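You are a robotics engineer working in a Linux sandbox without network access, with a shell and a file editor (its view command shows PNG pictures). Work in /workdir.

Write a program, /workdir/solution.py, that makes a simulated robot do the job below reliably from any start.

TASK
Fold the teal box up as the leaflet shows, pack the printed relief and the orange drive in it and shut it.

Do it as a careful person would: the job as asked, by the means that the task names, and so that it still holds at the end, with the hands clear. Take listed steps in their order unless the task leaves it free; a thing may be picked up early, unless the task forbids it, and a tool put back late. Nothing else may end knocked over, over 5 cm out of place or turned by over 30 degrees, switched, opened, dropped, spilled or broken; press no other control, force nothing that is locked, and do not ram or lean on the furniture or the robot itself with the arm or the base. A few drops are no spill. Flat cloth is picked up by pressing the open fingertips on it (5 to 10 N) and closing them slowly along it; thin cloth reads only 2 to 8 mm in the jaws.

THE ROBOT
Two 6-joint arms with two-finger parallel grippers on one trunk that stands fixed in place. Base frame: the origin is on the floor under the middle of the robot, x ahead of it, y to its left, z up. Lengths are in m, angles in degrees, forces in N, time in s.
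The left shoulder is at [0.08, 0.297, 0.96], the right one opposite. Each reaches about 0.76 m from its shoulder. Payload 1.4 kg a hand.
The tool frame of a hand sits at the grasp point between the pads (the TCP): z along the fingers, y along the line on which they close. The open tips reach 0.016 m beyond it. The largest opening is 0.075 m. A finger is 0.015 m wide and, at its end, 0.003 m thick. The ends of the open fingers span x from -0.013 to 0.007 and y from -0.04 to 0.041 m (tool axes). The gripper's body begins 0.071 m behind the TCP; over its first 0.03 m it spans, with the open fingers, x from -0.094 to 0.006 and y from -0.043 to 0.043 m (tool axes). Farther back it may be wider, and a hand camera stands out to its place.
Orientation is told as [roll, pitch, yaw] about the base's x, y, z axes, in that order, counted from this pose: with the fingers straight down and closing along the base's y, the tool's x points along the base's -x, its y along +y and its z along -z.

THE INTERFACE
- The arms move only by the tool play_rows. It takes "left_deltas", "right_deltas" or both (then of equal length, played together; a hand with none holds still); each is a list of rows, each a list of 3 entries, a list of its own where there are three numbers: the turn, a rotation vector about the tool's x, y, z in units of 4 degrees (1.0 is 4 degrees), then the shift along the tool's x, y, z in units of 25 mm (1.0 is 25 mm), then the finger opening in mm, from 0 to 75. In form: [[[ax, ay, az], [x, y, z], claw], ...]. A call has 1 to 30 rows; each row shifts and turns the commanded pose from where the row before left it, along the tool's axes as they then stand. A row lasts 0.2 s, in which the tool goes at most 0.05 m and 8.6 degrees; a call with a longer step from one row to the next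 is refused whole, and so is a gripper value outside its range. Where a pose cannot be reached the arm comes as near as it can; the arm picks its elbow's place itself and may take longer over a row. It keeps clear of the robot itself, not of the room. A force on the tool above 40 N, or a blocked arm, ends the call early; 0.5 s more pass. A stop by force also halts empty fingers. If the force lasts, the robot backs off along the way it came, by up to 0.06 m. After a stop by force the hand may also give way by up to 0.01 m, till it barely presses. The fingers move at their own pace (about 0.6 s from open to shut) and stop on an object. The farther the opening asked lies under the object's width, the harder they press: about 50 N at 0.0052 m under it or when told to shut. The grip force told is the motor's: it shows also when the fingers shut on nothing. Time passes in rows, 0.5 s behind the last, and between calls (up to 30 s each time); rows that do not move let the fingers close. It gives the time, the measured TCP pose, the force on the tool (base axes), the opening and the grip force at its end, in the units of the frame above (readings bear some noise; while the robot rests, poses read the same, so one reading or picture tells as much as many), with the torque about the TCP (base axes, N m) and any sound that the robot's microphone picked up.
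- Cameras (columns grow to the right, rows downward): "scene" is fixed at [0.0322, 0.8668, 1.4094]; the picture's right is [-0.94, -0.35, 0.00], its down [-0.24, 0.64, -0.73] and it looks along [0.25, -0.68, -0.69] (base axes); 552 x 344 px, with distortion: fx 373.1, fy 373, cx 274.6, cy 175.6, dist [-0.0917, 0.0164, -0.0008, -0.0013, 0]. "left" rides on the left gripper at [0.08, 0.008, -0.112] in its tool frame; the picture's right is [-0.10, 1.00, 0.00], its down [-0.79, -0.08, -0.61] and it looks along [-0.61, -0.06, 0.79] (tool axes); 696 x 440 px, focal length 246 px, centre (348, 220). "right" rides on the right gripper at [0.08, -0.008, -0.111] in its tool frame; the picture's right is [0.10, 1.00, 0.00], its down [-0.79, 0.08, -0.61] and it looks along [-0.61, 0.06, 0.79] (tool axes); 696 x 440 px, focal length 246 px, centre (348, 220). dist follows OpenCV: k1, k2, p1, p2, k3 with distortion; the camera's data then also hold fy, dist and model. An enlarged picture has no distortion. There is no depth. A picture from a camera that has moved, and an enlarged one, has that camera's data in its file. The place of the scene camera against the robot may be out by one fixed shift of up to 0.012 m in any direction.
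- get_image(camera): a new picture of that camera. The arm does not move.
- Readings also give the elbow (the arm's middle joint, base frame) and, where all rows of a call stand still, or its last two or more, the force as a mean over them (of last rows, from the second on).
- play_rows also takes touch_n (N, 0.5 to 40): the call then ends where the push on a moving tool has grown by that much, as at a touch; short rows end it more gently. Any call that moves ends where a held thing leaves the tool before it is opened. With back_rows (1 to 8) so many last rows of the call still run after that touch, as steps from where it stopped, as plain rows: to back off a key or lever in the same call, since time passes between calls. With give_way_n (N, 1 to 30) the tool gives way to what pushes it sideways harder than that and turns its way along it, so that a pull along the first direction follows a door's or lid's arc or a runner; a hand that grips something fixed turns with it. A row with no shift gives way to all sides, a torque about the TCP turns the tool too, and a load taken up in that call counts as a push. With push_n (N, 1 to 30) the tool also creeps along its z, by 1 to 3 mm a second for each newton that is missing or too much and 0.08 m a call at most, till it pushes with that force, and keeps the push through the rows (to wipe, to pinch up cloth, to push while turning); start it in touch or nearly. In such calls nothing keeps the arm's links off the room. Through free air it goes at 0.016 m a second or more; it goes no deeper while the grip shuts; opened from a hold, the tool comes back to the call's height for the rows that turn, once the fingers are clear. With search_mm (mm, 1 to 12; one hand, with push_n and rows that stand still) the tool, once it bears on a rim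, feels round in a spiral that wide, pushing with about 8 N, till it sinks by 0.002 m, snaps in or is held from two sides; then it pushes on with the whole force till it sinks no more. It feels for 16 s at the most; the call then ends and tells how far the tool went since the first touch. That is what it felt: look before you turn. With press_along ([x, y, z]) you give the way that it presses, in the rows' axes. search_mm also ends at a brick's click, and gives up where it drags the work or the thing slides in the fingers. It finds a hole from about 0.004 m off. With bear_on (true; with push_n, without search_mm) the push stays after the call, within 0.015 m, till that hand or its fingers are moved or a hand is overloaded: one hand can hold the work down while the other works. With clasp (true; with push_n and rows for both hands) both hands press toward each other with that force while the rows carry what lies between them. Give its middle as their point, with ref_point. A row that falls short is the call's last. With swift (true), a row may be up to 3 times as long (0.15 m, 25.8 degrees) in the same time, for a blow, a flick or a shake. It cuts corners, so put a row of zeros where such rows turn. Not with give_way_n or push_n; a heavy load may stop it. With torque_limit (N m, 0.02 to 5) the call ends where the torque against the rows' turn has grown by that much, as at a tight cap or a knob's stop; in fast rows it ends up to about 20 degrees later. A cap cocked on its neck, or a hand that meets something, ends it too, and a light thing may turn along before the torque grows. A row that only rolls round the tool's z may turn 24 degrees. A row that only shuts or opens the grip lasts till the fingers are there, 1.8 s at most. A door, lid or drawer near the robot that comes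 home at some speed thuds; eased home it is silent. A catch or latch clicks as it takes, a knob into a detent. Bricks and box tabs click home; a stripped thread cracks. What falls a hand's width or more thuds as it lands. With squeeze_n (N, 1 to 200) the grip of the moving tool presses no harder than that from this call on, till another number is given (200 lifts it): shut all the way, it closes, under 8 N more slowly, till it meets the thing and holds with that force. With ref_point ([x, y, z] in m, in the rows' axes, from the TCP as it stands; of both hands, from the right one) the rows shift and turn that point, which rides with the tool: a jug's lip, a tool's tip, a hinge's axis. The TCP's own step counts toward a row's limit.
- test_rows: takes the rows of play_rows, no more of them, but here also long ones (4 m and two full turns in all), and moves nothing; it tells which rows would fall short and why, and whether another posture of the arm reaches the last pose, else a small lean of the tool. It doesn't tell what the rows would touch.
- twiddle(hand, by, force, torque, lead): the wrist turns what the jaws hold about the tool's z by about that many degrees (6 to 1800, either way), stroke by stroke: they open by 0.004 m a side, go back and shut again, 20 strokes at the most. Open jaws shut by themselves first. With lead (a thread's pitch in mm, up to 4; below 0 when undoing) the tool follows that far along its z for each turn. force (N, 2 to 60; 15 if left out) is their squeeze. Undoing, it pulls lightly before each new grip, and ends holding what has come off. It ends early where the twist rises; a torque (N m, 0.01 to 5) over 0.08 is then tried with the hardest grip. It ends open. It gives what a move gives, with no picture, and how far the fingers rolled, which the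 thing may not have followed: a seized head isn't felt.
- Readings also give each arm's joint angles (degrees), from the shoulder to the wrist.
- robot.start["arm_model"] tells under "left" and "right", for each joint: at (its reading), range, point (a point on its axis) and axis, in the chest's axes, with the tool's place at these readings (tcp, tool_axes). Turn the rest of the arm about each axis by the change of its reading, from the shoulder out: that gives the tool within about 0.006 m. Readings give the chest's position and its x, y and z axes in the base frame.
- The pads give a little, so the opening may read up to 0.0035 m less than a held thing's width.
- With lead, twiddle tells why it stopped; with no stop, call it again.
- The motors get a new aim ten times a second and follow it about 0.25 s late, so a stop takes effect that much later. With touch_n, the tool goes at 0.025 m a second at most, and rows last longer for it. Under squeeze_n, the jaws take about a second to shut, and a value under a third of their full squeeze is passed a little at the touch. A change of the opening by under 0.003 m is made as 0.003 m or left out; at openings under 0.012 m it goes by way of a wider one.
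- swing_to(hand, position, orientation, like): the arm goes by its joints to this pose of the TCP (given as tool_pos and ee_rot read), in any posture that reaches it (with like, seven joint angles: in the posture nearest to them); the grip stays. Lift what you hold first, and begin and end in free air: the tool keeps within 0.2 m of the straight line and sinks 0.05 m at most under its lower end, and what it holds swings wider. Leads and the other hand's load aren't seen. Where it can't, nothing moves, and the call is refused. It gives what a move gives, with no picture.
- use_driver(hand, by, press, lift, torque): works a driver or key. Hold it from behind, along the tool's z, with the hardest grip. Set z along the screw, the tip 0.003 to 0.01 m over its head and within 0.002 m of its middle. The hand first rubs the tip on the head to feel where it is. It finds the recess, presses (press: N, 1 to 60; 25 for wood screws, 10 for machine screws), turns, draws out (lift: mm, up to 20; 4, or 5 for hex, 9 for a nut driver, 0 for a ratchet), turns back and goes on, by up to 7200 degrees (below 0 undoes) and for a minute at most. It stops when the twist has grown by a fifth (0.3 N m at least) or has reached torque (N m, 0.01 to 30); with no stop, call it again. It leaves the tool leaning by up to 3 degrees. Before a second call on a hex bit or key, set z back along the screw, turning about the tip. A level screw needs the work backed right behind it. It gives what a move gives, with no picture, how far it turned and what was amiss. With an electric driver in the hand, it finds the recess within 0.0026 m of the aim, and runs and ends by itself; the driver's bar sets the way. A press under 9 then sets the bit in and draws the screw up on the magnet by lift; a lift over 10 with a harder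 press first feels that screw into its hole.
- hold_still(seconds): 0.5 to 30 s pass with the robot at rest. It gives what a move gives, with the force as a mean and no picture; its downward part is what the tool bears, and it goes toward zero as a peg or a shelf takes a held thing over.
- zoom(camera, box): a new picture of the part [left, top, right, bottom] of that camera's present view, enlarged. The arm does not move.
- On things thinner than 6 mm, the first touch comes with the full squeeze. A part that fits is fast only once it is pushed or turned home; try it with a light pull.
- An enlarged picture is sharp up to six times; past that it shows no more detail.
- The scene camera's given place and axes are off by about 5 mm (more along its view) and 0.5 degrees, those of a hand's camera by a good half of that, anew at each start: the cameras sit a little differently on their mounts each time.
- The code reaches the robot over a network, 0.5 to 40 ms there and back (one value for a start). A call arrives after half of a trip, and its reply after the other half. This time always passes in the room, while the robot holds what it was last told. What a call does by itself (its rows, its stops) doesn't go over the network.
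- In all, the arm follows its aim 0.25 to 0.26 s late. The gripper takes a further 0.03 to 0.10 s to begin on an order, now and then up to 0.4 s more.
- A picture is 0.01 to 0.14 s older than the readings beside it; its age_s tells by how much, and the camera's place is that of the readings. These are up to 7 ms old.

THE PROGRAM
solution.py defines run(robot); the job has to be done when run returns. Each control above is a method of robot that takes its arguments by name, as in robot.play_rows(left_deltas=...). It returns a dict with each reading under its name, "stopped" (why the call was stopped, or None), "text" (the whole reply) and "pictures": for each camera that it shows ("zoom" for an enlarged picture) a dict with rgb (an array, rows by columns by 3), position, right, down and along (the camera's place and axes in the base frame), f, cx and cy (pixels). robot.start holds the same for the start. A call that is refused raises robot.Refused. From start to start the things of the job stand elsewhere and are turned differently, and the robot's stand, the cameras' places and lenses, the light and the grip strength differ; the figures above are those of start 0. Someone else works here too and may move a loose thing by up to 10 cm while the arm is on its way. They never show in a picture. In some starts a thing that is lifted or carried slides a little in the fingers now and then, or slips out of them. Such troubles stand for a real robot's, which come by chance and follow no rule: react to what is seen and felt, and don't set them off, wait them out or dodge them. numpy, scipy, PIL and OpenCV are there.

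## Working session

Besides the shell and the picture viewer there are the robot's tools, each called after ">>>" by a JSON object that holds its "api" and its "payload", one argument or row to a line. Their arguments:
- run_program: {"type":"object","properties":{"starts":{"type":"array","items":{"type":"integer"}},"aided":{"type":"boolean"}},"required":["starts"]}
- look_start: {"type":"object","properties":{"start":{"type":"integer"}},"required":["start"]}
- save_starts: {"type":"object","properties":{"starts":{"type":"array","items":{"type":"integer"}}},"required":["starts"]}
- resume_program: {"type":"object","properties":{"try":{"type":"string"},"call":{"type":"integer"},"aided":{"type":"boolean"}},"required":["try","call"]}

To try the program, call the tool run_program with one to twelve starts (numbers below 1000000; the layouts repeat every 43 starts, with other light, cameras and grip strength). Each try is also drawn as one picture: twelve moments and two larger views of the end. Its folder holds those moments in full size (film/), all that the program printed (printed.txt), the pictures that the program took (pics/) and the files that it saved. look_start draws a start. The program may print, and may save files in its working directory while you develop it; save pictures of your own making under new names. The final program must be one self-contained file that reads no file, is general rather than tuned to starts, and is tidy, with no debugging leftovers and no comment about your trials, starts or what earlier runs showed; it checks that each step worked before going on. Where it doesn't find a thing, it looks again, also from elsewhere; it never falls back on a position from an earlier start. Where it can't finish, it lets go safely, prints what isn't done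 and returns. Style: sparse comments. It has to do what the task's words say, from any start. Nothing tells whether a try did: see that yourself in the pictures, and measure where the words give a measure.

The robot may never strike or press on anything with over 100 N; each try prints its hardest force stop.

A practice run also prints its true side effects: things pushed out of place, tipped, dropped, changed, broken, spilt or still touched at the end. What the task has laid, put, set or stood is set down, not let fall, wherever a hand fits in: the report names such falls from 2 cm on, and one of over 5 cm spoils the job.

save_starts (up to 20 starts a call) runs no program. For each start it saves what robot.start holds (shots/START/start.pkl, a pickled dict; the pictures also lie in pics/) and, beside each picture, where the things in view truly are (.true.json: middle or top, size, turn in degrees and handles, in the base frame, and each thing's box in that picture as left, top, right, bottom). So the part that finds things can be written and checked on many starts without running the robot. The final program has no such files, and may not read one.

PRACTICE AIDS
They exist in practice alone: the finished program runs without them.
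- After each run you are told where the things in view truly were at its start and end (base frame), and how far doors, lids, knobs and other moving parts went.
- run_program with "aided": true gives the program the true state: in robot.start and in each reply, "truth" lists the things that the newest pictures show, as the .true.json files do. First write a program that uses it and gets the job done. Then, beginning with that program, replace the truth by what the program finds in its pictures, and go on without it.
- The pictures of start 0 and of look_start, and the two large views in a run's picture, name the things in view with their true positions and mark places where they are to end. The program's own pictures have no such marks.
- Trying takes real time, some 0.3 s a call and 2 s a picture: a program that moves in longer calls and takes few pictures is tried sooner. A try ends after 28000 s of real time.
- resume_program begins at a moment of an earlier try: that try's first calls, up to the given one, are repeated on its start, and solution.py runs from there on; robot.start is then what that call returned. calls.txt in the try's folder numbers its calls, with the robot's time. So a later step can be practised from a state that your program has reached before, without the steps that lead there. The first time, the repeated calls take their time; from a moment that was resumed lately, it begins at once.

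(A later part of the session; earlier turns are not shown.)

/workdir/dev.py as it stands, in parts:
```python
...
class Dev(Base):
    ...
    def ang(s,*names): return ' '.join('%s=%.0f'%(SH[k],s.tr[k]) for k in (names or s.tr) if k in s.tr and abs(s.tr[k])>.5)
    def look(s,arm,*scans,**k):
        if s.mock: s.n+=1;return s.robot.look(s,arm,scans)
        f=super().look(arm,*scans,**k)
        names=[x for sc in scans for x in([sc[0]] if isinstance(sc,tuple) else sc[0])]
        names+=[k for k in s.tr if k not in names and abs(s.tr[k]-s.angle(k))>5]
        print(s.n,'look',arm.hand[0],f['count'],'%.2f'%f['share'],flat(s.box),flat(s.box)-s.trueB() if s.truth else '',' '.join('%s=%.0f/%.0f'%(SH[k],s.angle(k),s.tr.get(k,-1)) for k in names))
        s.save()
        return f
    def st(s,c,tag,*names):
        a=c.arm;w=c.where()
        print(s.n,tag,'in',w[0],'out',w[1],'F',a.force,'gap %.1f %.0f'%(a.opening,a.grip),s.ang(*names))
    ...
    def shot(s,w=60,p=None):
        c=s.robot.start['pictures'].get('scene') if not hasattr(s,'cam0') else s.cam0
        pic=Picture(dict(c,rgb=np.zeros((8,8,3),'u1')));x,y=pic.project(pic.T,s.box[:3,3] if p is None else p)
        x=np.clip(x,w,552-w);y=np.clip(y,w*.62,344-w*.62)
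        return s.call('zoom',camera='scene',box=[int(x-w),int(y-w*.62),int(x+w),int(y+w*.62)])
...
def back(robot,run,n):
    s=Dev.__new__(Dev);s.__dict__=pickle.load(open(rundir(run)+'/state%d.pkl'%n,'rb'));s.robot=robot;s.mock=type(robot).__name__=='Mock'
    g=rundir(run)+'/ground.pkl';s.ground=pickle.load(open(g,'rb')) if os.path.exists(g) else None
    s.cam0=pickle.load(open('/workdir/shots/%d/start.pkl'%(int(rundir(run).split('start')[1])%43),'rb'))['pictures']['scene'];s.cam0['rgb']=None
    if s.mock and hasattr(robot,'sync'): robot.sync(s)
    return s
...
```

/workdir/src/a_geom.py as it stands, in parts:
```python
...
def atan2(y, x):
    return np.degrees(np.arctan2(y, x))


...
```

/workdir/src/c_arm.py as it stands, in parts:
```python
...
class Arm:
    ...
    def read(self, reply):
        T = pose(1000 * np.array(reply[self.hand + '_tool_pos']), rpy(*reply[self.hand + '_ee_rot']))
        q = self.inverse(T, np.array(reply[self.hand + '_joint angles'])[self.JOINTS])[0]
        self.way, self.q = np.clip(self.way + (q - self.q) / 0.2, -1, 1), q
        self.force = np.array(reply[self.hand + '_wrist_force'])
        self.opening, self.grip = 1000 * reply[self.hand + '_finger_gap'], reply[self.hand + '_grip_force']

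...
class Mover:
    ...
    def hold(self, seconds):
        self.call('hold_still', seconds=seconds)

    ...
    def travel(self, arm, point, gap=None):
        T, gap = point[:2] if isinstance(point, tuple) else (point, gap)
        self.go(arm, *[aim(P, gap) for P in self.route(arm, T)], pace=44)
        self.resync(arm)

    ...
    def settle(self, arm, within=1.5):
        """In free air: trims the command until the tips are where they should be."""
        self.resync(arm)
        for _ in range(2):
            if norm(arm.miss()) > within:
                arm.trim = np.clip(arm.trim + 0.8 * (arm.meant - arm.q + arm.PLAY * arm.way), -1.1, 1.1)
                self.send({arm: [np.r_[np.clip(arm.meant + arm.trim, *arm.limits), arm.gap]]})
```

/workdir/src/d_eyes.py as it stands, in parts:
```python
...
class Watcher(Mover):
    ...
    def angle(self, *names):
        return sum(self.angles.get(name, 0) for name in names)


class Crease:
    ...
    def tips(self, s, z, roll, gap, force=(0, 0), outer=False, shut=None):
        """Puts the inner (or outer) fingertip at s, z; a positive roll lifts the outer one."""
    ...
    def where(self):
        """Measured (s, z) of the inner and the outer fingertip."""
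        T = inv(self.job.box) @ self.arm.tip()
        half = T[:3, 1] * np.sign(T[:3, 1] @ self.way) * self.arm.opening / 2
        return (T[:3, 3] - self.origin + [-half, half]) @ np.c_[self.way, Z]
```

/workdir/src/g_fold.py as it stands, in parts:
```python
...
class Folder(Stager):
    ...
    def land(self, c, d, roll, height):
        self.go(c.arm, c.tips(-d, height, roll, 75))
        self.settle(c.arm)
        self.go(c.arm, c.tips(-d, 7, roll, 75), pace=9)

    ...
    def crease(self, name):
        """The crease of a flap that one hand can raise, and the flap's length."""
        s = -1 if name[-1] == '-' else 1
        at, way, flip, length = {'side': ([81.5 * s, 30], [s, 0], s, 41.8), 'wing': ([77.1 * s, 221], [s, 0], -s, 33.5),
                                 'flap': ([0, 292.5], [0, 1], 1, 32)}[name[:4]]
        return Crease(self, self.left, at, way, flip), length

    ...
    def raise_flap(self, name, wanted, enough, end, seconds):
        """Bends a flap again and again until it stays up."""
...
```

```bash
cd /workdir && cat mock2.py chk.sh mall.sh; sed -n 1,120p runs/082_start13/printed.txt | cut -c1-190
```

```text
from dev import *
import runpy
cur=[]
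class Mock:
    class Refused(Exception): pass
    def __init__(s,st):
        s.start=pickle.load(open(f'/workdir/shots/{st}/start.pkl','rb'));T={}
        for c in ('scene','left','right'):
            for t in json.load(open(f'/workdir/shots/{st}/pics/000_{c}.true.json'))['things']: T[t['name']]=t
        s.start['truth']=list(T.values());s.A={h:Arm(s.start,h) for h in('left','right')};s.q={h:s.A[h].q for h in s.A};s.g={h:75 for h in s.A};s.t=0;s.pics=0
    def sync(s,b):
        for a in b.arms: s.q[a.hand]=a.sent.copy();s.g[a.hand]=a.gap
    def reply(s):
        r=dict(stopped=None,text='',clock=s.t,pictures={})
        for h,a in s.A.items():
            q=s.q[h]
            if cur and getattr(cur[0],h).wrench.any(): q=getattr(cur[0],h).meant
            T=a.chain(q)[0]
            r.update({h+'_tool_pos':T[:3,3]/1000,h+'_ee_rot':Rotation.from_matrix(T[:3,:3]@np.diag([-1,1,-1])).as_euler('xyz',degrees=True),h+'_joint angles':np.insert(q,2,0),h+'_wrist_force':[0,0,0],h+'_torque':[0,0,0],h+'_finger_gap':s.g[h]/1000,h+'_grip_force':0})
        return r
    def play_rows(s,**k):
        for h,a in s.A.items():
            T=a.chain(s.q[h])[0]
            for w,d,g in k.get(h+'_deltas',[]):
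                if norm(w)*4>8.6 or norm(d)>2: raise s.Refused('step')
                T=T@shift(np.r_[np.array(d)*25,np.array(w)*4]);s.g[h]=g;s.q[h]=a.inverse(T,s.q[h])[0];s.t+=.2
        s.t+=.5;return s.reply()
    def hold_still(s,seconds): s.t+=seconds;return s.reply()
    def get_image(s,camera): s.pics+=1;return dict(pictures={camera:s.start['pictures'][camera]})
    def zoom(s,camera,box): return dict(pictures={'zoom':s.start['pictures'][camera]})
    def look(s,b,arm,scans):
        s.pics+=1
        for sc in scans:
            if isinstance(sc,tuple): b.angles[sc[0]]=min(max(b.angle(sc[0])*1.5+(90 if 'ear' in sc[0] else 25),sc[1]),sc[2],67 if sc[0]=='lid' else 61 if sc[0]=='flap' else 90)
            elif len(sc)>1: b.angles.update({k:np.percentile([o[k] for o in sc],55) for k in sc[0]})
            else: b.angles.update(sc[0])
            if not isinstance(sc,tuple):
                if 'inner' in sc[0] and len(sc)>300: b.angles.update(front=90,top=85,inner=95);b.clicks+=1
                if 'back' in sc[0] and len(sc)>40: b.angles.update(back=89,lid=91)
        return dict(count=100,share=1,sd={k:1 for k in NM.values()})
def fake(m):
    from t8 import P
    T={t['name']:t for t in m.start['truth']};st=int(sys.argv[1])
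    def find_box(s): s.box=P(T['teal box']);return [(s.left.bent(),s.sight(s.left,0))]
    def spy(s,thing,pic,eye,share=0):
        if thing.pose is None: thing.pose=P(T['printed relief' if thing.name=='relief' else 'orange drive'])
        return True
    def find(t,*a): return (1,1,t.pose) if a[2][tuple(np.int32((t.pose[:2,3]-Ground.CORNER)/5))] else None
    init=Ground.__init__
    def ground(g,views,box):
        sc=Picture(m.start['pictures']['scene']);init(g,[(sc,sc.T)],box);g.edge=min(g.edge,apply(box,np.vstack(CARD.outlines()))[:,0].min()-5);g.end=min(-350,min(T[k]['centre'][1]*1000-80 for k in('printed relief','orange drive')))
        g.field=np.where(Ground.GRID[...,0]<480,np.maximum(g.field,480-Ground.GRID[...,0]),g.field)
    slide=Dev.slide
    def sl(s,arm,path,*a): slide(s,arm,path,*a);return path[-1]@inv(path[0])
    rd=Arm.read
    def read(a,r):
        rd(a,r)
        if a.hand=='right' and abs(a.opening-40)<.01: a.opening=50
    Dev.find_box=find_box;Dev.spy=spy;Thing.find=find;Ground.__init__=ground;Dev.slide=sl;Dev.adjust=lambda s,a,v,b:b;Arm.read=read
    pic=Picture(m.start['pictures']['left']);Dev.picture=lambda s,*a:s.views.append((pic,s.left,s.left.q)) or pic
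if __name__=='__main__':
    m=Mock(int(sys.argv[1]));fake(m);lo={};cm=Arm.command;cl=Dev.call
    def call(s,*a,**k): cur[:]=[s];return cl(s,*a,**k)
    def command(a,T,gap,W):
        try: c=cm(a,T,gap,W)
        except Stopped:
            print('UNREACH',[f.name for f in __import__('traceback').extract_stack()[-6:-1]],T[:3,3],T[:3,2]*10,a.meant,a.joints(T,a.meant)[0]);raise
        if cur:
            s=cur[0];fn=next((f.name for f in __import__('traceback').extract_stack()[::-1] if f.name not in('command','go','travel','resync','<listcomp>')),'')
            def put(k,v): lo[fn+k]=min(lo.get(fn+k,(999,)),(int(v),s.n,a.hand[0],*np.int32(T[:3,3]).tolist()))
            d=apart(s);w=a.chain(c[:6])[1][3:,0].min();mg=min(*(c[:6]-a.limits[0]),*(a.limits[1]-c[:6]));miss=a.joints(T,a.meant)[1]
            if d<25: put(' apart',d)
            if w<229: put(' wrist',w)
            if mg<.5: put(' limit j%d'%np.minimum(c[:6]-a.limits[0],a.limits[1]-c[:6]).argmin(),-miss)
            elif miss>1: put(' miss',-miss)
        return c
    Arm.command=command;Dev.call=call;t0=time.time()
    try: runpy.run_path(sys.argv[2] if len(sys.argv)>2 else 'solution.py')['run'](m)
    finally: print('time %.0f pics %d cpu %.0f'%(m.t,m.pics,time.time()-t0),lo)
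python3 mock2.py ${1:-13} $2 2>&1| grep -E "Error|Refused|^time|Trouble|Stopped|line [0-9]+, in|not done" | tail -8
for s in ${@:-$(seq 0 31)}; do echo $s; done | OMP_NUM_THREADS=1 OPENBLAS_NUM_THREADS=1 xargs -P2 -I{} sh -c 'timeout 250 python3 mock2.py {} > mk/{}.txt 2>&1'
for s in ${@:-$(seq 0 31)}; do echo "$s: drag $(grep -c '>> drag' mk/$s.txt) take $(grep -c '>> take' mk/$s.txt) pull $(grep -c '>> pull' mk/$s.txt) $(grep -E 'Error|Trouble|Not done' mk/$s.txt | sort -u | cut -c1-60| tr '\n' '|') $(grep '^time' mk/$s.txt | sed 's/np.int64//g; s/[(),:{}'"'"']//g' | cut -c1-230)"; done
0 sight (np.int64(329), np.float64(0.99))
3 sight (np.int64(315), np.float64(0.96))
5 sight (np.int64(266), np.float64(0.96))
7 sight (np.int64(260), np.float64(0.96))
9 sight (np.int64(262), np.float64(0.97))
11 sight (np.int64(242), np.float64(0.99))
15 sight (np.int64(350), np.float64(0.88))
17 sight (np.int64(303), np.float64(0.92))
19 sight (np.int64(321), np.float64(0.94))
21 sight (np.int64(298), np.float64(0.94))
24 sight (np.int64(296), np.float64(0.97))
24 >> survey t=31
28 spy relief 0.89 0.69 [ 395. -171.  171.] [-8. -3.  0.]
28 spy relief 0.85 1.00 [ 397. -169.  171.] [-6. -1.  0.]
28 spy drive None
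28 spy drive None
31 spy drive None
33 spy drive None
35 spy drive 0.77 1.00 [ 528. -245.  113.] [-10.  -6.  -1.]
ground 250.0 -500.0 [620, 645, 670, 840]
35 >> fold_sides t=48
35 >> drag [405. 140.   0.] t=48
43 look l 317 0.96 [399.9 120.1  -5. ] [-7.1 -2.9  0. ] 
43 >> drag [405. 140.   0.] t=65
51 look l 309 0.95 [402.9 133.5  -2.5] [-7.1 -2.5 -0.5] 
52 >> raise_flap side+ t=81
55 look l 235 0.91 [403.2 133.2  -2.5] [-6.8 -2.8 -0.5] s+=1/0
60 sq in [-19.2   4.7] out [47.6  2.9] F [-0.9  0.3 21.9] gap 66.9 9 
61 roll in [-25.3   3.2] out [20.6 26.9] F [ 0.1  0.1 16. ] gap 51.7 0 s+=7
64 look l 218 0.91 [407.7 132.4  -2.5] [-5.3 -2.6 -0.5] s+=4/7
69 sq in [-20.    3.4] out [45.6  0.9] F [-0.1  0.6 20.2] gap 65.7 12 
70 roll in [-23.9   3. ] out [23.1 27.6] F [ 2.1 -0.9 14.9] gap 53.0 2 s+=45
73 look l 228 0.91 [403.8 132.2  -2.7] [-6.2 -2.8 -0.7] s+=18/21
78 sq in [-26.   4.] out [41.3  3.2] F [ 1.   0.  22.3] gap 67.3 11 s+=23
79 roll in [-25.6   2.5] out [22.3 28.4] F [ 3.4  0.2 15.4] gap 54.5 0 s+=59
83 look l 222 0.91 [401.1 132.2  -3. ] [-5.9 -2.8 -0. ] s+=28/31
88 sq in [-26.4   4.3] out [37.2  3.9] F [ 0.9 -0.5 22.7] gap 63.6 11 s+=33
89 roll in [-30.5   2.5] out [11.6 24.9] F [ 2.   0.  15.7] gap 47.7 0 s+=80
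93 look l 211 0.89 [399.1 132.1  -3.1] [-5.9 -2.9 -0.1] s+=42/44
98 sq in [-38.4   3.8] out [24.1  1.9] F [-1.8  1.1 22. ] gap 62.5 4 s+=57
99 roll in [-38.5   2.6] out [ 0.9 23.1] F [ 1.8  0.6 17.3] gap 44.5 0 s+=106
100 over in [-32.7   4.1] out [-11.9  15.7] F [ 2.3  2.  13.6] gap 23.8 4 s+=137 be+=-2 fe+=-2
104 look l 174 0.83 [396.2 131.8  -3.3] [-7.8 -2.2 -0.3] s+=82/82
105 >> raise_flap side- t=174
108 look l 165 0.94 [397.  131.5  -3. ] [-7.  -2.5 -0. ] s-=0/0
113 sq in [-21.1   3. ] out [42.4  0.8] F [-0.3 -0.4 22.4] gap 63.5 14 s+=82
114 roll in [-26.8   4.5] out [18.  27.3] F [ 0.7 -0.9 22.9] gap 50.3 0 s-=8
117 look l 177 0.97 [392.4 132.2  -3.1] [-7.6 -1.8 -0.1] s-=7/8
122 sq in [-22.4   3.3] out [40.6  0.5] F [ 0.9  0.  21.7] gap 63.1 12 
123 roll in [-26.1   5. ] out [22.1 30.4] F [-0.6  0.8 17. ] gap 54.5 6 s-=53
126 look l 229 0.97 [390.3 131.4  -3.2] [-7.7 -1.6 -0.2] s-=16/22
131 sq in [-24.5   3.6] out [37.1  2.7] F [-0.4  0.4 23.9] gap 61.6 13 s-=23
132 roll in [-27.7   4.3] out [18.7 28.7] F [-1.5  0.5 23.3] gap 52.4 1 s-=64
136 look l 160 0.96 [388.9 130.4  -3.4] [-8.1 -2.6 -0.4] s-=31/34
141 sq in [-31.5   4.1] out [32.5  3.1] F [-0.8 -0.3 23.9] gap 64.0 5 s-=35
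142 roll in [-32.6   4.8] out [ 6.9 26. ] F [ 0.4 -0.7 23.2] gap 44.8 0 s-=90
146 look l 148 0.97 [387.7 130.4  -3.6] [-7.3 -1.6 -0.6] s-=48/50
152 overfold in [-32.6   5.6] out [-9.1 18.8] F [-0.4 -1.  17.2] gap 27.0 3 s-=123
156 look l 143 0.95 [386.1 130.2  -4. ] [-6.9 -1.8 -0. ] s-=72/73
156 >> tuck_ears t=263
166 ear 0 s-=73 s+=80 be+=154
169 look l 168 0.93 [386.9 129.3  -3.9] [-6.1 -2.7  0.1] be+=90/89
174 ear 0 s-=69 be-=158 be+=89
177 look l 180 0.87 [386.  128.1  -4. ] [-7.  -3.9  0. ] be-=92/92
191 ear 0 be-=92 s+=85 fe+=135
194 look r 125 0.91 [388.2 128.7  -3.7] [-7.8 -3.3  0.3] fe+=75/75
197 ear 0 fe-=138 s+=82 fe+=75
200 look r 176 0.89 [386.8 131.2  -3.5] [-9.2 -0.8  0.5] fe-=77/77
201 >> build_front t=352
206 spy relief 0.92 1.00 [ 398. -169.  171.] [-5. -1.  0.]
206 spy drive None
208 spy drive None
210 spy drive 0.77 1.00 [ 527. -243.  112.] [-11.  -4.  -2.]
217 look r 250 0.82 [391.1 127.1  -4.2] [-4.9 -4.9 -0.2] fro=0/0 top=0/0 inn=0/-0
217 >> poke t=376
221 edge in [61.6  3.9] out [86.6 -1.5] F [-0.2 -8.7  2.7] gap 25.6 4 fe-=77
222 arc in [45.7 52.8] out [70.6 47.2] F [ 2.2 -4.7  2.1] gap 25.5 3 fro=20 top=14 inn=12
225 look r 267 0.85 [391.4 127.2  -4.2] [-4.6 -4.8 -0.2] fro=3/4 top=0/-1 inn=0/-1
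225 >> poke t=389
227 edge in [60.5  3.7] out [85.8 -2.1] F [-0.8 -8.7  1.4] gap 26.0 4 fro=4 top=-2 inn=-1
228 arc in [43.7 51.6] out [68.8 45.6] F [-1.2 -6.7  1.1] gap 25.8 3 fro=24 top=12 inn=11
231 look r 258 0.83 [391.  127.8  -4. ] [-5.  -5.2 -1. ] fro=5/7 top=4/-0 inn=0/0
231 >> rise t=400
235 rise in [-3.1 47.2] out [-3.1 47.2] F [-1.6 -3.6  1.7] gap 0.0 40 fe-=92 fro=91 top=3 inn=2 s+=77 fe+=93
238 look r 174 0.81 [391.1 127.   -3.8] [-4.9 -6.  -0.8] fro=44/49 top=0/1 inn=0/1 s+=82/77
238 >> roll_over t=414
242 a in [-19.   75.4] out [23.7 45. ] F [-1.4 -1.7 -0.5] gap 52.4 0 fe-=77 fro=62 fe+=81
243 c in [-35.6  31.2] out [8.8 3.4] F [-3.4 -3.   4.8] gap 52.4 0 fro=51 top=1 fe+=76
244 look r 147 0.65 [389.9 131.1  -3.8] [-6.1 -1.9 -0.8] fro=97/51 top=67/1 inn=16/1 fe-=103/77 fe+=103/76
247 rock in [-18.5  30.4] out [25.5 -1. ] F [0.8 5.9 5.1] gap 54.1 0 fro=46
252 rock in [-23.9  28.2] out [22.7 -0.8] F [ -3.  -10.3  12.5] gap 54.9 1 
254 rock in [-18.   29.5] out [26.  -1.9] F [-2.5  3.   6.1] gap 54.1 0 
259 rock in [-24.   28.2] out [22.5 -0.9] F [-3.5 -8.6 11.2] gap 54.9 0 
263 rock in [-18.2  30.3] out [25.8 -1.1] F [0.4 4.8 4.7] gap 54.1 0 
268 rock in [-23.2  28.4] out [23.2 -1. ] F [-2.  -8.6 11.2] gap 54.9 1 
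269 STOP stopped in row 5 (right hand): the force on the tool passed its limit at 40 N (the readings are from after the stop); the commanded pose is now the measured one
Trouble: a move was cut short: stopped in row 5 (right hand): the force on the tool passed its limit at 40 N (the readings are from after the stop); the commanded pose is now the measured on
269 >> recover t=444
276 >> build_front t=459
281 spy relief 0.92 1.00 [ 397. -169.  172.] [-6. -1.  1.]
281 spy drive None
283 spy drive None
285 spy drive 0.77 1.00 [ 528. -243.  115.] [-10.  -4.   1.]
294 look r 159 0.83 [392.  124.5  -3.9] [-6.  -8.5 -0.9] fro=90/49 top=0/1 inn=95/1 fe-=103/77 fe+=103/75
294 >> roll_over t=482
298 a in [-19.8  74.3] out [22.5 44.3] F [-0.3 -1.9  0.3] gap 51.9 1 fro=58 s+=75 fe+=79
299 c in [-34.8  30.4] out [9.4 3.1] F [-1.7 -3.   3.1] gap 51.9 1 fro=49 fe+=75
300 look r 140 0.65 [391.1 128.6  -3.6] [-6.9 -4.4 -0.6] fro=96/49 top=42/1 inn=15/1 fe-=103/77 fe+=103/75
303 rock in [-17.6  30.9] out [25.8 -0.8] F [1.  5.8 5.3] gap 53.8 0 fro=44
308 rock in [-24.2  27.9] out [22.5 -0.5] F [-2.8 -9.7 14.5] gap 54.7 0 
310 rock in [-18.8  29.6] out [25.4 -1.4] F [-0.9  3.9  8.8] gap 54.0 0 
315 rock in [-24.5  27.8] out [22.2 -0.7] F [ -2.1 -10.9  13.5] gap 54.7 1 
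317 rock in [-18.9  30.1] out [25.3 -0.9] F [1.5 4.8 5.7] gap 54.0 0 
322 rock in [-23.5  28.3] out [22.7 -0.6] F [-2.2 -9.1 12.3] gap 54.5 0 
324 STOP stopped in row 10 (right hand): the held thing left the tool; the commanded pose is now the measured one
Trouble: a move was cut short: stopped in row 10 (right hand): the held thing left the tool; the commanded pose is now the measured one
324 >> recover t=515
332 >> build_front t=531
338 spy relief 0.93 1.00 [ 398. -169.  170.] [-5. -1. -1.]
338 spy drive None
```

```bash
cd /workdir && cat > solution.py <<'E'
import sys; sys.path.insert(0,'/workdir')
from dev import *
def groove(b,c,L,name,press=18,tight=5.5,rolls=(10,20,30,40),S=200):
    a=c.arm;d=9;r0=-2.3;g=L+d+7
    def p(tag):
        w=c.where();print('%s %.1f,%.1f|%.1f g%.1f/%.0f F%.0f th%.1f'%(tag,*w[0],w[1,1],a.opening,a.grip,a.force[2],b.tr.get(name,-9)),end='; ')
    print(name,press,tight,S)
    b.go(a,c.tips(-d,12,r0,g));b.settle(a);b.go(a,c.tips(-d,7,r0,g),pace=9)
    b.go(a, *[c.tips(-d, 3, r0, g, (0, -force)) for force in (0, 5, press)],pace=2)
    b.go(a,*[c.tips(0, 2.5, r0, L, (0, -press), shut=k) for k in (L+4,L-1,L-tight,L-tight)], squeeze_n=S);p('sq')
    g=a.opening;s0=c.where()[0];roll=0
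    try:
      for roll in rolls:
        b.go(a,c.tips(*s0, roll, g, (0, -press), shut=L-tight));p(roll)
        if b.tr[name]<roll*.5: break
    except Stopped: pass
    b.go(a,c.tips(*s0,roll,g,(0,-10),shut=g+12),c.tips(s0[0]-3,3,roll/2,g+20,(0,-4)),c.tips(-d,12,0,70),c.tips(-45,75,0,75));print(b.ang(name))
def flatten(b,c,length,angle,end,press,pin):
    edge = length * cos(angle) + 1.5
    d = min(68 - edge, 56);G=('side+','back ear+','front ear+','front','back')
    def bear(roll, gap, force=press,out=0):
        T,g,W=c.tips(-d, 3, roll, gap, (0, -force))
        return T,g,W+aim(T,g,-out*Z,gap/2*np.sign(T[:3,1]@b.box[:3,:3]@c.way))[2]
    b.land(c, d, 0, length + 10)
    b.go(c.arm, bear(0, 75, 0), bear(0, 75), pace=2, squeeze_n=40)
    def at(a):
        s, z = 0.8 * length * ray(a) + 1.5 * ray(a - 90) + [d, -1.5]
        roll = min(a - 88, 28, atan2(z, s))
        return roll, (d * sin(a) + 1.5 + 1.5 * cos(a)) / sin(a - roll)
    b.go(c.arm, *[bear(0, gap) for gap in np.arange(d + edge, d + 3, -5)], *[bear(*at(a)) for a in (93,100,108,116,124,132)]);b.st(c,132,*G)
    for a,out,pin in ((140,4,16),(148,8,14),(156,12,10),(164,15,8),(170,18,4)):
        b.go(c.arm,bear(*at(a),pin,out));b.st(c,a,*G)
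    b.shot(40);b.hold(8);b.st(c,'held',*G)
    b.go(c.arm,*[bear(at(a)[0],at(a)[1]+6,10) for a in (150,135,120,105)],bear(8,70,8),c.tips(-d,8,0,75),c.tips(-d,60,0,75))
    print(b.ang(*G))
def run(robot):
    b=back(robot,(82,10),141);a=b.left
    for name,k in (('side+',{}),('side-',dict(press=14)),('wing+',{}),('wing-',dict(press=14,tight=6.5)),('flap',dict(press=10,tight=6))):
        c,L=b.crease(name)
        b.travel(a,c.tips(-45,75,0,75));b.look(a,*[(k,0,40) for k in ('side+','side-','wing+','wing-') if b.tr.get(k,0)>3])
        groove(b,c,L,name,**k)
    b.raise_flap('side+',50,50,130,2)
    c,L=b.crease('side+');flatten(b,c,L,b.angle('side+'),165,20,16)
E
sh chk.sh 10
```

```text
time 94 pics 7 cpu 1 {}
```

>>> {"api": "resume_program", "payload": {
  "try": "runs/082_start10",
  "call": 141,
  "aided": true
}}

```text
start 10: the program crashed; ended at 378 s after 91 calls; force stops 1, the hardest at 40 N; side effects: none; picture: runs/088_start10/film.png
truly, at the start (base frame, m): teal box middle [0.447, -0.016, 0.741], turned -27.0 degrees; printed relief middle [0.389, -0.267, 0.752], turned 79.0 degrees; teal box inside top [0.448, -0.014, 0.743], turned -27.0 degrees; orange drive middle [0.628, -0.201, 0.749], turned -34.0 degrees; teal box inner wall middle [0.376, -0.157, 0.741], turned to 0.0 degrees (shut 90.0, open 0.0); teal box wall top middle [0.387, -0.135, 0.741], turned to -0.0 degrees (shut 90.0, open 0.0); teal box front wall middle [0.398, -0.113, 0.741], turned to -0.0 degrees (shut 90.0, open 0.0); teal box left front ear middle [0.306, -0.068, 0.741], turned to -0.0 degrees (shut 90.0, open 0.0); teal box right front ear middle [0.489, -0.161, 0.741], turned to -0.0 degrees (shut 90.0, open 0.0); teal box left lid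 wing middle [0.46, 0.217, 0.741], turned to 0.0 degrees (shut 90.0, open 0.0); teal box left side middle [0.355, 0.03, 0.741], turned to 0.0 degrees (shut 90.0, open 0.0); teal box right side middle [0.539, -0.062, 0.741], turned to 0.0 degrees (shut 90.0, open 0.0); teal box left back ear middle [0.404, 0.126, 0.741], turned to 0.0 degrees (shut 90.0, open 0.0); teal box lid flap middle [0.587, 0.261, 0.741], turned to 0.0 degrees (shut 90.0, open 0.0); teal box lid middle [0.542, 0.173, 0.741], turned to 0.0 degrees (shut 90.0, open 0.0); teal box back wall middle [0.496, 0.081, 0.741], turned to -0.0 degrees (shut 90.0, open 0.0)
truly, at the end (base frame, m): teal box middle [0.364, 0.127, 0.741], turned -8.0 degrees; printed relief middle [0.389, -0.267, 0.752], turned 79.0 degrees; teal box inside top [0.364, 0.128, 0.743], turned -8.0 degrees; orange drive middle [0.628, -0.201, 0.749], turned -34.0 degrees; teal box right side middle [0.466, 0.111, 0.743], turned to 3.4 degrees (shut 90.0, open 0.0); teal box right back ear middle [0.481, 0.218, 0.743], turned to 0.5 degrees (shut 90.0, open 0.0); teal box back wall middle [0.379, 0.234, 0.742], turned to 0.3 degrees (shut 90.0, open 0.0); teal box right front ear middle [0.449, 0.002, 0.743], turned to 0.3 degrees (shut 90.0, open 0.0); teal box front wall middle [0.348, 0.02, 0.742], turned to 1.0 degrees (shut 90.0, open 0.0); teal box right lid wing middle [0.488, 0.325, 0.742], turned to 0.3 degrees (shut 90.0, open 0.0); teal box wall top middle [0.344, -0.005, 0.742], turned to -0.1 degrees (shut 90.0, open 0.0); teal box left side middle [0.261, 0.142, 0.742], turned to 0.5 degrees (shut 90.0, open 0.0); teal box lid middle [0.395, 0.336, 0.742], turned to -0.3 degrees (shut 90.0, open 0.0); teal box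 inner wall middle [0.34, -0.029, 0.743], turned to -0.2 degrees (shut 90.0, open 0.0); teal box left back ear middle [0.278, 0.248, 0.742], turned to 0.4 degrees (shut 90.0, open 0.0); teal box left front ear middle [0.245, 0.033, 0.742], turned to 0.2 degrees (shut 90.0, open 0.0)
truly, parts that move: teal box inner wall turns from 90 (shut) to 0 (open) degrees: 0 at the start, -0.2 to 0 on the way, -0.2 at the end; teal box wall top turns from 90 (shut) to 0 (open) degrees: -0 at the start, -0.1 to -0 on the way, -0.1 at the end; teal box front wall turns from 90 (shut) to 0 (open) degrees: -0 at the start, -0 to 1.1 on the way, 1 at the end; teal box left front ear turns from 90 (shut) to 0 (open) degrees: -0 at the start, -0 to 0.6 on the way, 0.2 at the end; teal box right front ear turns from 90 (shut) to 0 (open) degrees: -0 at the start, -0 to 0.4 on the way, 0.3 at the end; teal box left lid wing turns from 90 (shut) to 0 (open) degrees: 0 at the start, 0 to 0.5 on the way, 0.2 at the end; teal box left side turns from 90 (shut) to 0 (open) degrees: 0 at the start, 0 to 0.5 on the way, 0.5 at the end; teal box right side turns from 90 (shut) to 0 (open) degrees: 0 at the start, 0 to 5.3 on the way, 3.4 at the end
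2.0,-0.2|-1.2 g27.4/5 F14 th0.1; 10 2.9,0.3|4.9 g26.3/0 F16 th0.1; 
182 look l 223 0.91 [375.3 136.5  -7.3] [ 3.3  0.5 -0.3] 
flap 10 6 200
sq 3.1,0.3|-0.8 g26.0/0 F10 th0.0; 10 2.8,0.4|4.7 g25.9/0 F12 th0.0; 
190 >> raise_flap side+ t=320
193 look l 250 0.91 [375.  124.8  -7.6] [ 3.  -2.2 -0.6] s+=1/0
198 sq in [-21.1   2.9] out [45.5  1.3] F [-0.8  0.6 23.5] gap 66.6 11 
199 roll in [-13.6   3. ] out [26.1 21.4] F [-0.5 -1.1 18.8] gap 43.8 0 s+=2
202 look l 236 0.93 [374.3 124.4  -8. ] [ 4.3 -2.6 -0. ] s+=1/2
206 sq in [-23.8   2. ] out [43.2 -0.2] F [-1.1 -0.2 24. ] gap 67.1 16 
207 roll in [-15.4   3.2] out [24.4 21.6] F [-1.8 -0.9 19.5] gap 43.8 0 
210 look l 232 0.94 [372.6 125.5  -8.1] [ 4.6 -1.5 -0.1] s+=2/3
215 sq in [-22.3   2. ] out [43.6  0.2] F [-1.   0.5 23.6] gap 65.9 14 s+=5
216 roll in [-14.6   3.1] out [25.4 21.9] F [-0.7 -1.1 18. ] gap 44.2 0 s+=3
219 look l 241 0.93 [370.7 124.2  -8.6] [ 3.7 -2.8 -0.6] s+=2/3
224 sq in [-21.1   2.1] out [45.2 -0. ] F [-0.6 -0.3 25.1] gap 66.4 15 
225 roll in [-15.    3.4] out [25.4 21.9] F [-2.4 -1.7 18. ] gap 44.4 0 
228 look l 239 0.93 [369.8 124.   -8.7] [ 3.8 -2.  -0.7] s+=1/3
231 sq in [-22.9   1.5] out [43.6 -0.5] F [-1.3  0.  23.5] gap 66.5 14 
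232 STOP stopped in row 5 (left hand): the force on the tool passed its limit at 40 N (the readings are from after the stop); the commanded pose is now the measured one
Traceback (most recent call last):
  File "solution.py", line 42, in run
    b.raise_flap('side+',50,50,130,2)
    ~~~~~~~~~~~~^^^^^^^^^^^^^^^^^^^^^
  File "/workdir/dev.py", line 60, in f
    r=getattr(Base,name)(s,*a,**k)
  File "/workdir/src/g_fold.py", line 121, in raise_flap
    self.catch(c, length)
    ~~~~~~~~~~^^^^^^^^^^^
  File "/workdir/src/g_fold.py", line 43, in catch
    self.go(arm, *way)
    ~~~~~~~^^^^^^^^^^^
  File "/workdir/src/c_arm.py", line 224, in go
    self.send({arm: plan}, **options)
    ~~~~~~~~~^^^^^^^^^^^^^^^^^^^^^^^^
  File "/workdir/src/c_arm.py", line 211, in send
    raise Stopped('a move was cut short: %s' % (reply.get('stopped') or 'out of reach'))
c_arm.Stopped: a move was cut short: stopped in row 5 (left hand): the force on the tool passed its limit at 40 N (the readings are from after the stop); the commanded pose is now the measured one
```

```bash
cd /workdir && head -22 runs/088_start10/printed.txt
```

```text
143 look l 237 0.92 [374.4 136.2  -7.2] [ 3.4 -1.8 -0.2] 
side+ 18 5.5 200
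sq 5.5,2.7|1.2 g37.9/7 F18 th1.2; 10 5.6,3.1|9.1 g36.5/0 F19 th0.1; 
153 look l 200 0.99 [369.7 136.1  -7.6] [ 2.7 -2.9 -0.6] 
side- 14 5.5 200
sq 3.6,0.3|-1.0 g36.5/2 F12 th0.0; 10 3.6,1.0|7.4 g35.8/0 F14 th0.1; 
162 look l 126 0.89 [375.7 139.5  -7.2] [ 3.7  0.5 -0.2] 
wing+ 18 5.5 200
sq 4.6,1.2|-0.1 g29.1/6 F17 th0.5; 10 5.0,1.6|6.1 g27.9/0 F18 th0.1; 
172 look l 138 0.95 [373.2 138.8  -6.1] [ 3.2  0.8 -0.1] 
wing- 14 6.5 200
sq 2.0,-0.2|-1.2 g27.4/5 F14 th0.1; 10 2.9,0.3|4.9 g26.3/0 F16 th0.1; 
182 look l 223 0.91 [375.3 136.5  -7.3] [ 3.3  0.5 -0.3] 
flap 10 6 200
sq 3.1,0.3|-0.8 g26.0/0 F10 th0.0; 10 2.8,0.4|4.7 g25.9/0 F12 th0.0; 
190 >> raise_flap side+ t=320
193 look l 250 0.91 [375.  124.8  -7.6] [ 3.  -2.2 -0.6] s+=1/0
198 sq in [-21.1   2.9] out [45.5  1.3] F [-0.8  0.6 23.5] gap 66.6 11 
199 roll in [-13.6   3. ] out [26.1 21.4] F [-0.5 -1.1 18.8] gap 43.8 0 s+=2
202 look l 236 0.93 [374.3 124.4  -8. ] [ 4.3 -2.6 -0. ] s+=1/2
206 sq in [-23.8   2. ] out [43.2 -0.2] F [-1.1 -0.2 24. ] gap 67.1 16 
207 roll in [-15.4   3.2] out [24.4 21.6] F [-1.8 -0.9 19.5] gap 43.8 0 
```

```bash
cd /workdir && cat > solution.py <<'E'
import sys; sys.path.insert(0,'/workdir')
from dev import *
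def groove(b,c,L,name,press=20,tight=5.5,rolls=(0,10,20,30,40),S=200,extra=1.0,F=0):
    a=c.arm;d=6;g=L+d+7;r0=lambda g:-atan2(3,g)-extra
    def p(tag):
        w=c.where();print('%s %.1f,%.1f|%.1f,%.1f g%.1f/%.0f F%.0f th%.1f'%(tag,*w[0],*w[1],a.opening,a.grip,a.force[2],b.tr.get(name,-9)),end='; ')
    print(name,press,tight,S,extra,F)
    b.go(a,c.tips(-d,14,r0(g),g));b.settle(a);b.go(a,c.tips(-d,7,r0(g),g),pace=9)
    b.go(a, *[c.tips(-d, 3, r0(g), g, (0, -force)) for force in (0, 5, press)],pace=2);p('on')
    roll=r0(L)
    try:
      if S==200:
        for k in (L+3,L-1,L-tight):
          b.go(a,*[c.tips(0, 3, r0(L), L, (-F, -press), shut=k)]*2, squeeze_n=S);p('sq')
      else:
        for k in range(2):
          b.go(a,*[c.tips(0, 3, r0(L), L, (-F, -press), shut=L-tight)]*4, squeeze_n=S);p('sq')
      g=a.opening;s0=c.where()[0]
      for roll in rolls:
        b.go(a,c.tips(*s0, roll, g, (-F, -press), shut=L-tight));p(roll)
        if b.tr[name]<roll*.5: break
    except Stopped: pass
    s0=c.where()[0];g=a.opening
    b.go(a,c.tips(*s0,roll,g,(0,-10),shut=g+12),c.tips(s0[0]-3,3,roll/2,g+20,(0,-4)),c.tips(-d,12,0,70),c.tips(-45,75,0,75));print(b.ang(name))
def flatten(b,c,length,angle,end,press,pin):
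    edge = length * cos(angle) + 1.5
    d = min(68 - edge, 56);G=('side+','back ear+','front ear+','front','back')
    def bear(roll, gap, force=press,out=0):
        T,g,W=c.tips(-d, 3, roll, gap, (0, -force))
        return T,g,W+aim(T,g,-out*Z,gap/2*np.sign(T[:3,1]@b.box[:3,:3]@c.way))[2]
    b.land(c, d, 0, length + 10)
    b.go(c.arm, bear(0, 75, 0), bear(0, 75), pace=2, squeeze_n=40)
    def at(a):
        s, z = 0.8 * length * ray(a) + 1.5 * ray(a - 90) + [d, -1.5]
        roll = min(a - 88, 28, atan2(z, s))
        return roll, (d * sin(a) + 1.5 + 1.5 * cos(a)) / sin(a - roll)
    b.go(c.arm, *[bear(0, gap) for gap in np.arange(d + edge, d + 3, -5)], *[bear(*at(a)) for a in (93,100,108,116,124,132)]);b.st(c,132,*G)
    for a,out,pin in ((140,4,16),(148,8,14),(156,12,10),(164,15,8),(170,18,4)):
        b.go(c.arm,bear(*at(a),pin,out));b.st(c,a,*G)
    b.shot(40);b.hold(8);b.st(c,'held',*G)
    b.go(c.arm,*[bear(at(a)[0],at(a)[1]+6,10) for a in (150,135,120,105)],bear(8,70,8),c.tips(-d,8,0,75),c.tips(-d,60,0,75))
    print(b.ang(*G))
def run(robot):
    b=back(robot,(82,10),141);a=b.left
    for name,k in (('side+',dict(S=26,tight=10)),('side-',{}),('wing+',dict(S=26,tight=10,F=4)),('wing-',dict(F=4)),('flap',dict(press=14))):
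        c,L=b.crease(name)
        b.travel(a,c.tips(-45,75,0,75));b.look(a,*[(k,0,40) for k in ('side+','side-','wing+','wing-') if b.tr.get(k,0)>3])
        groove(b,c,L,name,**k)
    if b.angle('side+')>6 or b.mock:
        b.raise_flap('side+',50,50,130,2)
        c,L=b.crease('side+');flatten(b,c,L,b.angle('side+'),165,20,16)
E
sh chk.sh 10
```

```text
time 106 pics 7 cpu 1 {}
```

>>> {"api": "resume_program", "payload": {
  "try": "runs/082_start10",
  "call": 141,
  "aided": true
}}

```text
start 10: the program ran to its end; ended at 334 s after 63 calls; force stops 0; side effects: none; picture: runs/089_start10/film.png
truly, at the start (base frame, m): teal box middle [0.447, -0.016, 0.741], turned -27.0 degrees; printed relief middle [0.389, -0.267, 0.752], turned 79.0 degrees; teal box inside top [0.448, -0.014, 0.743], turned -27.0 degrees; orange drive middle [0.628, -0.201, 0.749], turned -34.0 degrees; teal box inner wall middle [0.376, -0.157, 0.741], turned to 0.0 degrees (shut 90.0, open 0.0); teal box wall top middle [0.387, -0.135, 0.741], turned to -0.0 degrees (shut 90.0, open 0.0); teal box front wall middle [0.398, -0.113, 0.741], turned to -0.0 degrees (shut 90.0, open 0.0); teal box left front ear middle [0.306, -0.068, 0.741], turned to -0.0 degrees (shut 90.0, open 0.0); teal box right front ear middle [0.489, -0.161, 0.741], turned to -0.0 degrees (shut 90.0, open 0.0); teal box left lid wing middle [0.46, 0.217, 0.741], turned to 0.0 degrees (shut 90.0, open 0.0); teal box left side middle [0.355, 0.03, 0.741], turned to 0.0 degrees (shut 90.0, open 0.0); teal box right side middle [0.539, -0.062, 0.741], turned to 0.0 degrees (shut 90.0, open 0.0); teal box left back ear middle [0.404, 0.126, 0.741], turned to 0.0 degrees (shut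 90.0, open 0.0); teal box lid flap middle [0.587, 0.261, 0.741], turned to 0.0 degrees (shut 90.0, open 0.0); teal box lid middle [0.542, 0.173, 0.741], turned to 0.0 degrees (shut 90.0, open 0.0); teal box back wall middle [0.496, 0.081, 0.741], turned to -0.0 degrees (shut 90.0, open 0.0)
truly, at the end (base frame, m): teal box middle [0.371, 0.138, 0.742], turned -7.0 degrees; printed relief middle [0.389, -0.267, 0.752], turned 79.0 degrees; teal box inside top [0.371, 0.139, 0.743], turned -7.0 degrees; orange drive middle [0.628, -0.201, 0.749], turned -34.0 degrees; teal box lid flap middle [0.41, 0.445, 0.742], turned to 0.1 degrees (shut 90.0, open 0.0); teal box lid middle [0.397, 0.347, 0.741], turned to 0.0 degrees (shut 90.0, open 0.0); teal box right lid wing middle [0.49, 0.338, 0.742], turned to 0.1 degrees (shut 90.0, open 0.0); teal box left lid wing middle [0.305, 0.362, 0.742], turned to 0.2 degrees (shut 90.0, open 0.0); teal box back wall middle [0.384, 0.245, 0.742], turned to -0.0 degrees (shut 90.0, open 0.0); teal box right back ear middle [0.486, 0.231, 0.742], turned to 0.4 degrees (shut 90.0, open 0.0); teal box left back ear middle [0.282, 0.257, 0.742], turned to 0.3 degrees (shut 90.0, open 0.0); teal box right side middle [0.473, 0.125, 0.742], turned to 0.1 degrees (shut 90.0, open 0.0); teal box left side middle [0.268, 0.151, 0.742], turned to 0.1 degrees (shut 90.0, open 0.0); teal box front wall middle [0.357, 0.03, 0.742], turned to 0.2 degrees (shut 90.0, open 0.0); teal box right front ear middle [0.459, 0.015, 0.742], turned to 0.3 degrees (shut 90.0, open 0.0); teal box left front ear middle [0.254, 0.041, 0.742], turned to 0.2 degrees (shut 90.0, open 0.0)
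truly, parts that move: teal box inner wall turns from 90 (shut) to 0 (open) degrees: 0 at the start, 0 to 0 on the way, -0 at the end; teal box wall top turns from 90 (shut) to 0 (open) degrees: -0 at the start, -0 to -0 on the way, -0 at the end; teal box front wall turns from 90 (shut) to 0 (open) degrees: -0 at the start, -0 to 0.4 on the way, 0.2 at the end; teal box left front ear turns from 90 (shut) to 0 (open) degrees: -0 at the start, -0 to 0.3 on the way, 0.2 at the end; teal box right front ear turns from 90 (shut) to 0 (open) degrees: -0 at the start, -0 to 0.3 on the way, 0.3 at the end; teal box left lid wing turns from 90 (shut) to 0 (open) degrees: 0 at the start, 0 to 4.1 on the way, 0.2 at the end; teal box left side turns from 90 (shut) to 0 (open) degrees: 0 at the start, 0 to 3.8 on the way, 0.1 at the end; teal box right side turns from 90 (shut) to 0 (open) degrees: 0 at the start, 0 to 0.5 on the way, 0.1 at the end
143 look l 237 0.92 [374.4 136.2  -7.2] [ 3.4 -1.8 -0.2] 
side+ 20 10 26 1.0 0
on -3.4,4.4|51.0,0.9 g54.5/0 F22 th0.5; sq 14.6,3.3|47.9,1.4 g33.3/11 F19 th-0.0; sq 14.5,3.2|47.7,1.3 g33.2/10 F20 th-0.0; 0 14.9,3.0|47.9,2.7 g33.0/11 F21 th0.1; 10 14.8,3.6|45.6,8.7 g31.2/0 F21 th0.0; 
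155 look l 199 0.99 [373.5 136.   -7.2] [ 2.5 -2.  -0.2] 
side- 20 5.5 200 1.0 0
on -2.0,1.3|52.5,-1.4 g54.5/0 F19 th0.1; sq 1.4,1.2|45.4,-1.8 g44.1/0 F16 th0.1; sq 3.9,1.2|45.3,-1.6 g41.4/2 F18 th0.0; sq 6.4,1.1|44.0,-1.3 g37.7/7 F20 th0.3; 0 6.6,1.2|44.3,1.3 g37.7/7 F22 th3.8; 10 7.4,1.6|42.9,8.0 g36.0/0 F22 th0.1; 
168 look l 131 0.90 [373.5 139.4  -7.2] [ 3.5  0.4 -0.2] 
wing+ 20 10 26 1.0 4
on -2.0,3.2|44.0,-0.2 g46.1/0 F19 th0.2; sq 15.0,2.8|40.0,0.9 g25.1/12 F20 th-0.0; sq 14.9,3.1|39.9,1.2 g25.1/12 F19 th-0.0; 0 13.2,1.6|38.2,1.2 g25.1/11 F20 th0.1; 10 12.5,1.2|34.7,4.7 g22.5/0 F17 th0.1; 
180 look l 145 0.94 [373.6 139.4  -7. ] [ 2.6  0.4 -0. ] 
wing- 20 5.5 200 1.0 4
on -3.2,0.3|43.0,-2.4 g46.3/0 F18 th0.5; sq 1.4,0.1|37.8,-2.9 g36.5/1 F17 th0.5; sq 5.0,-0.4|37.5,-3.0 g32.6/0 F17 th0.3; sq 6.8,-0.7|35.8,-3.0 g29.1/9 F16 th0.0; 0 7.4,-0.4|36.5,-0.4 g29.1/8 F23 th4.1; 10 7.8,0.0|34.3,4.7 g26.9/0 F20 th0.2; 
193 look l 232 0.93 [374.5 138.4  -7.3] [ 3.5  1.4 -0.3] 
flap 14 5.5 200 1.0 0
on -3.3,2.1|41.2,-1.6 g44.7/0 F12 th0.4; sq 4.6,1.8|38.8,-1.0 g34.3/0 F13 th0.0; sq 7.0,1.4|38.1,-1.2 g31.2/0 F13 th0.0; sq 10.0,1.2|37.1,-1.1 g27.2/6 F13 th-0.0; 0 11.3,1.1|38.3,0.9 g27.0/4 F13 th0.1; 10 9.9,1.3|35.6,5.4 g26.0/0 F14 th0.1;
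```

```bash
cd /workdir && python3 - <<'E'
s=open('solution.py').read()
i=s.index('def groove');j=s.index('def flatten')
s=s[:i]+'''def groove(b,c,L,name,press=28,d=9,S=24,F=5,ths=(6,12,16,20,26,34)):
    a=c.arm;g=min(L+d+7,75);r0=-atan2(2.2,L+d)
    def p(tag):
        w=c.where();print('%s %.1f,%.1f|%.1f g%.1f/%.0f F%.0f,%.0f th%.1f'%(tag,*w[0],w[1,1],a.opening,a.grip,a.force@b.box[:3,:3]@c.way,a.force[2],b.tr.get(name,-9)),end='; ')
    print(name,press,d,S,F)
    b.go(a,c.tips(-d,14,r0,g));b.settle(a);b.go(a,c.tips(-d,7,r0,g),pace=9)
    b.go(a, *[c.tips(-d, 3, r0, g, (0, -force)) for force in (0, 5, press)],pace=2)
    roll=r0;shut=L+d-8
    try:
      b.go(a,*[c.tips(-d, 3, r0, L+d, (0, -press), shut=shut)]*3,*[c.tips(-d, 3, r0, L+d, (-F, -press), shut=shut)]*2, squeeze_n=S);p('sq')
      g=a.opening;s0=c.where()[0]
      for th in ths:
        roll=r0+th*L/(L+d)
        b.go(a,c.tips(*s0, roll, g, (-F, -press), shut=shut));p(th)
        if b.tr[name]<th*.5: break
    except Stopped: pass
    s0=c.where()[0];g=a.opening
    b.go(a,c.tips(*s0,roll,g,(0,-10),shut=min(g+12,75)),c.tips(s0[0]-3,3,roll/2,min(g+20,75),(0,-4)),c.tips(-d,12,0,75),c.tips(-45,75,0,75));print(b.ang(name))
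'''+s[j:]
s=s.replace("(('side+',dict(S=26,tight=10)),('side-',{}),('wing+',dict(S=26,tight=10,F=4)),('wing-',dict(F=4)),('flap',dict(press=14)))","(('side+',{}),('side-',dict(d=20)),('wing+',{}),('wing-',dict(d=20,F=3)),('flap',dict(d=14,F=7,press=26)))").replace("b.angle('side+')>6","b.tr['side+']>6")
open('solution.py','w').write(s)
E
sh chk.sh 10
```

```text
time 100 pics 7 cpu 1 {}
```

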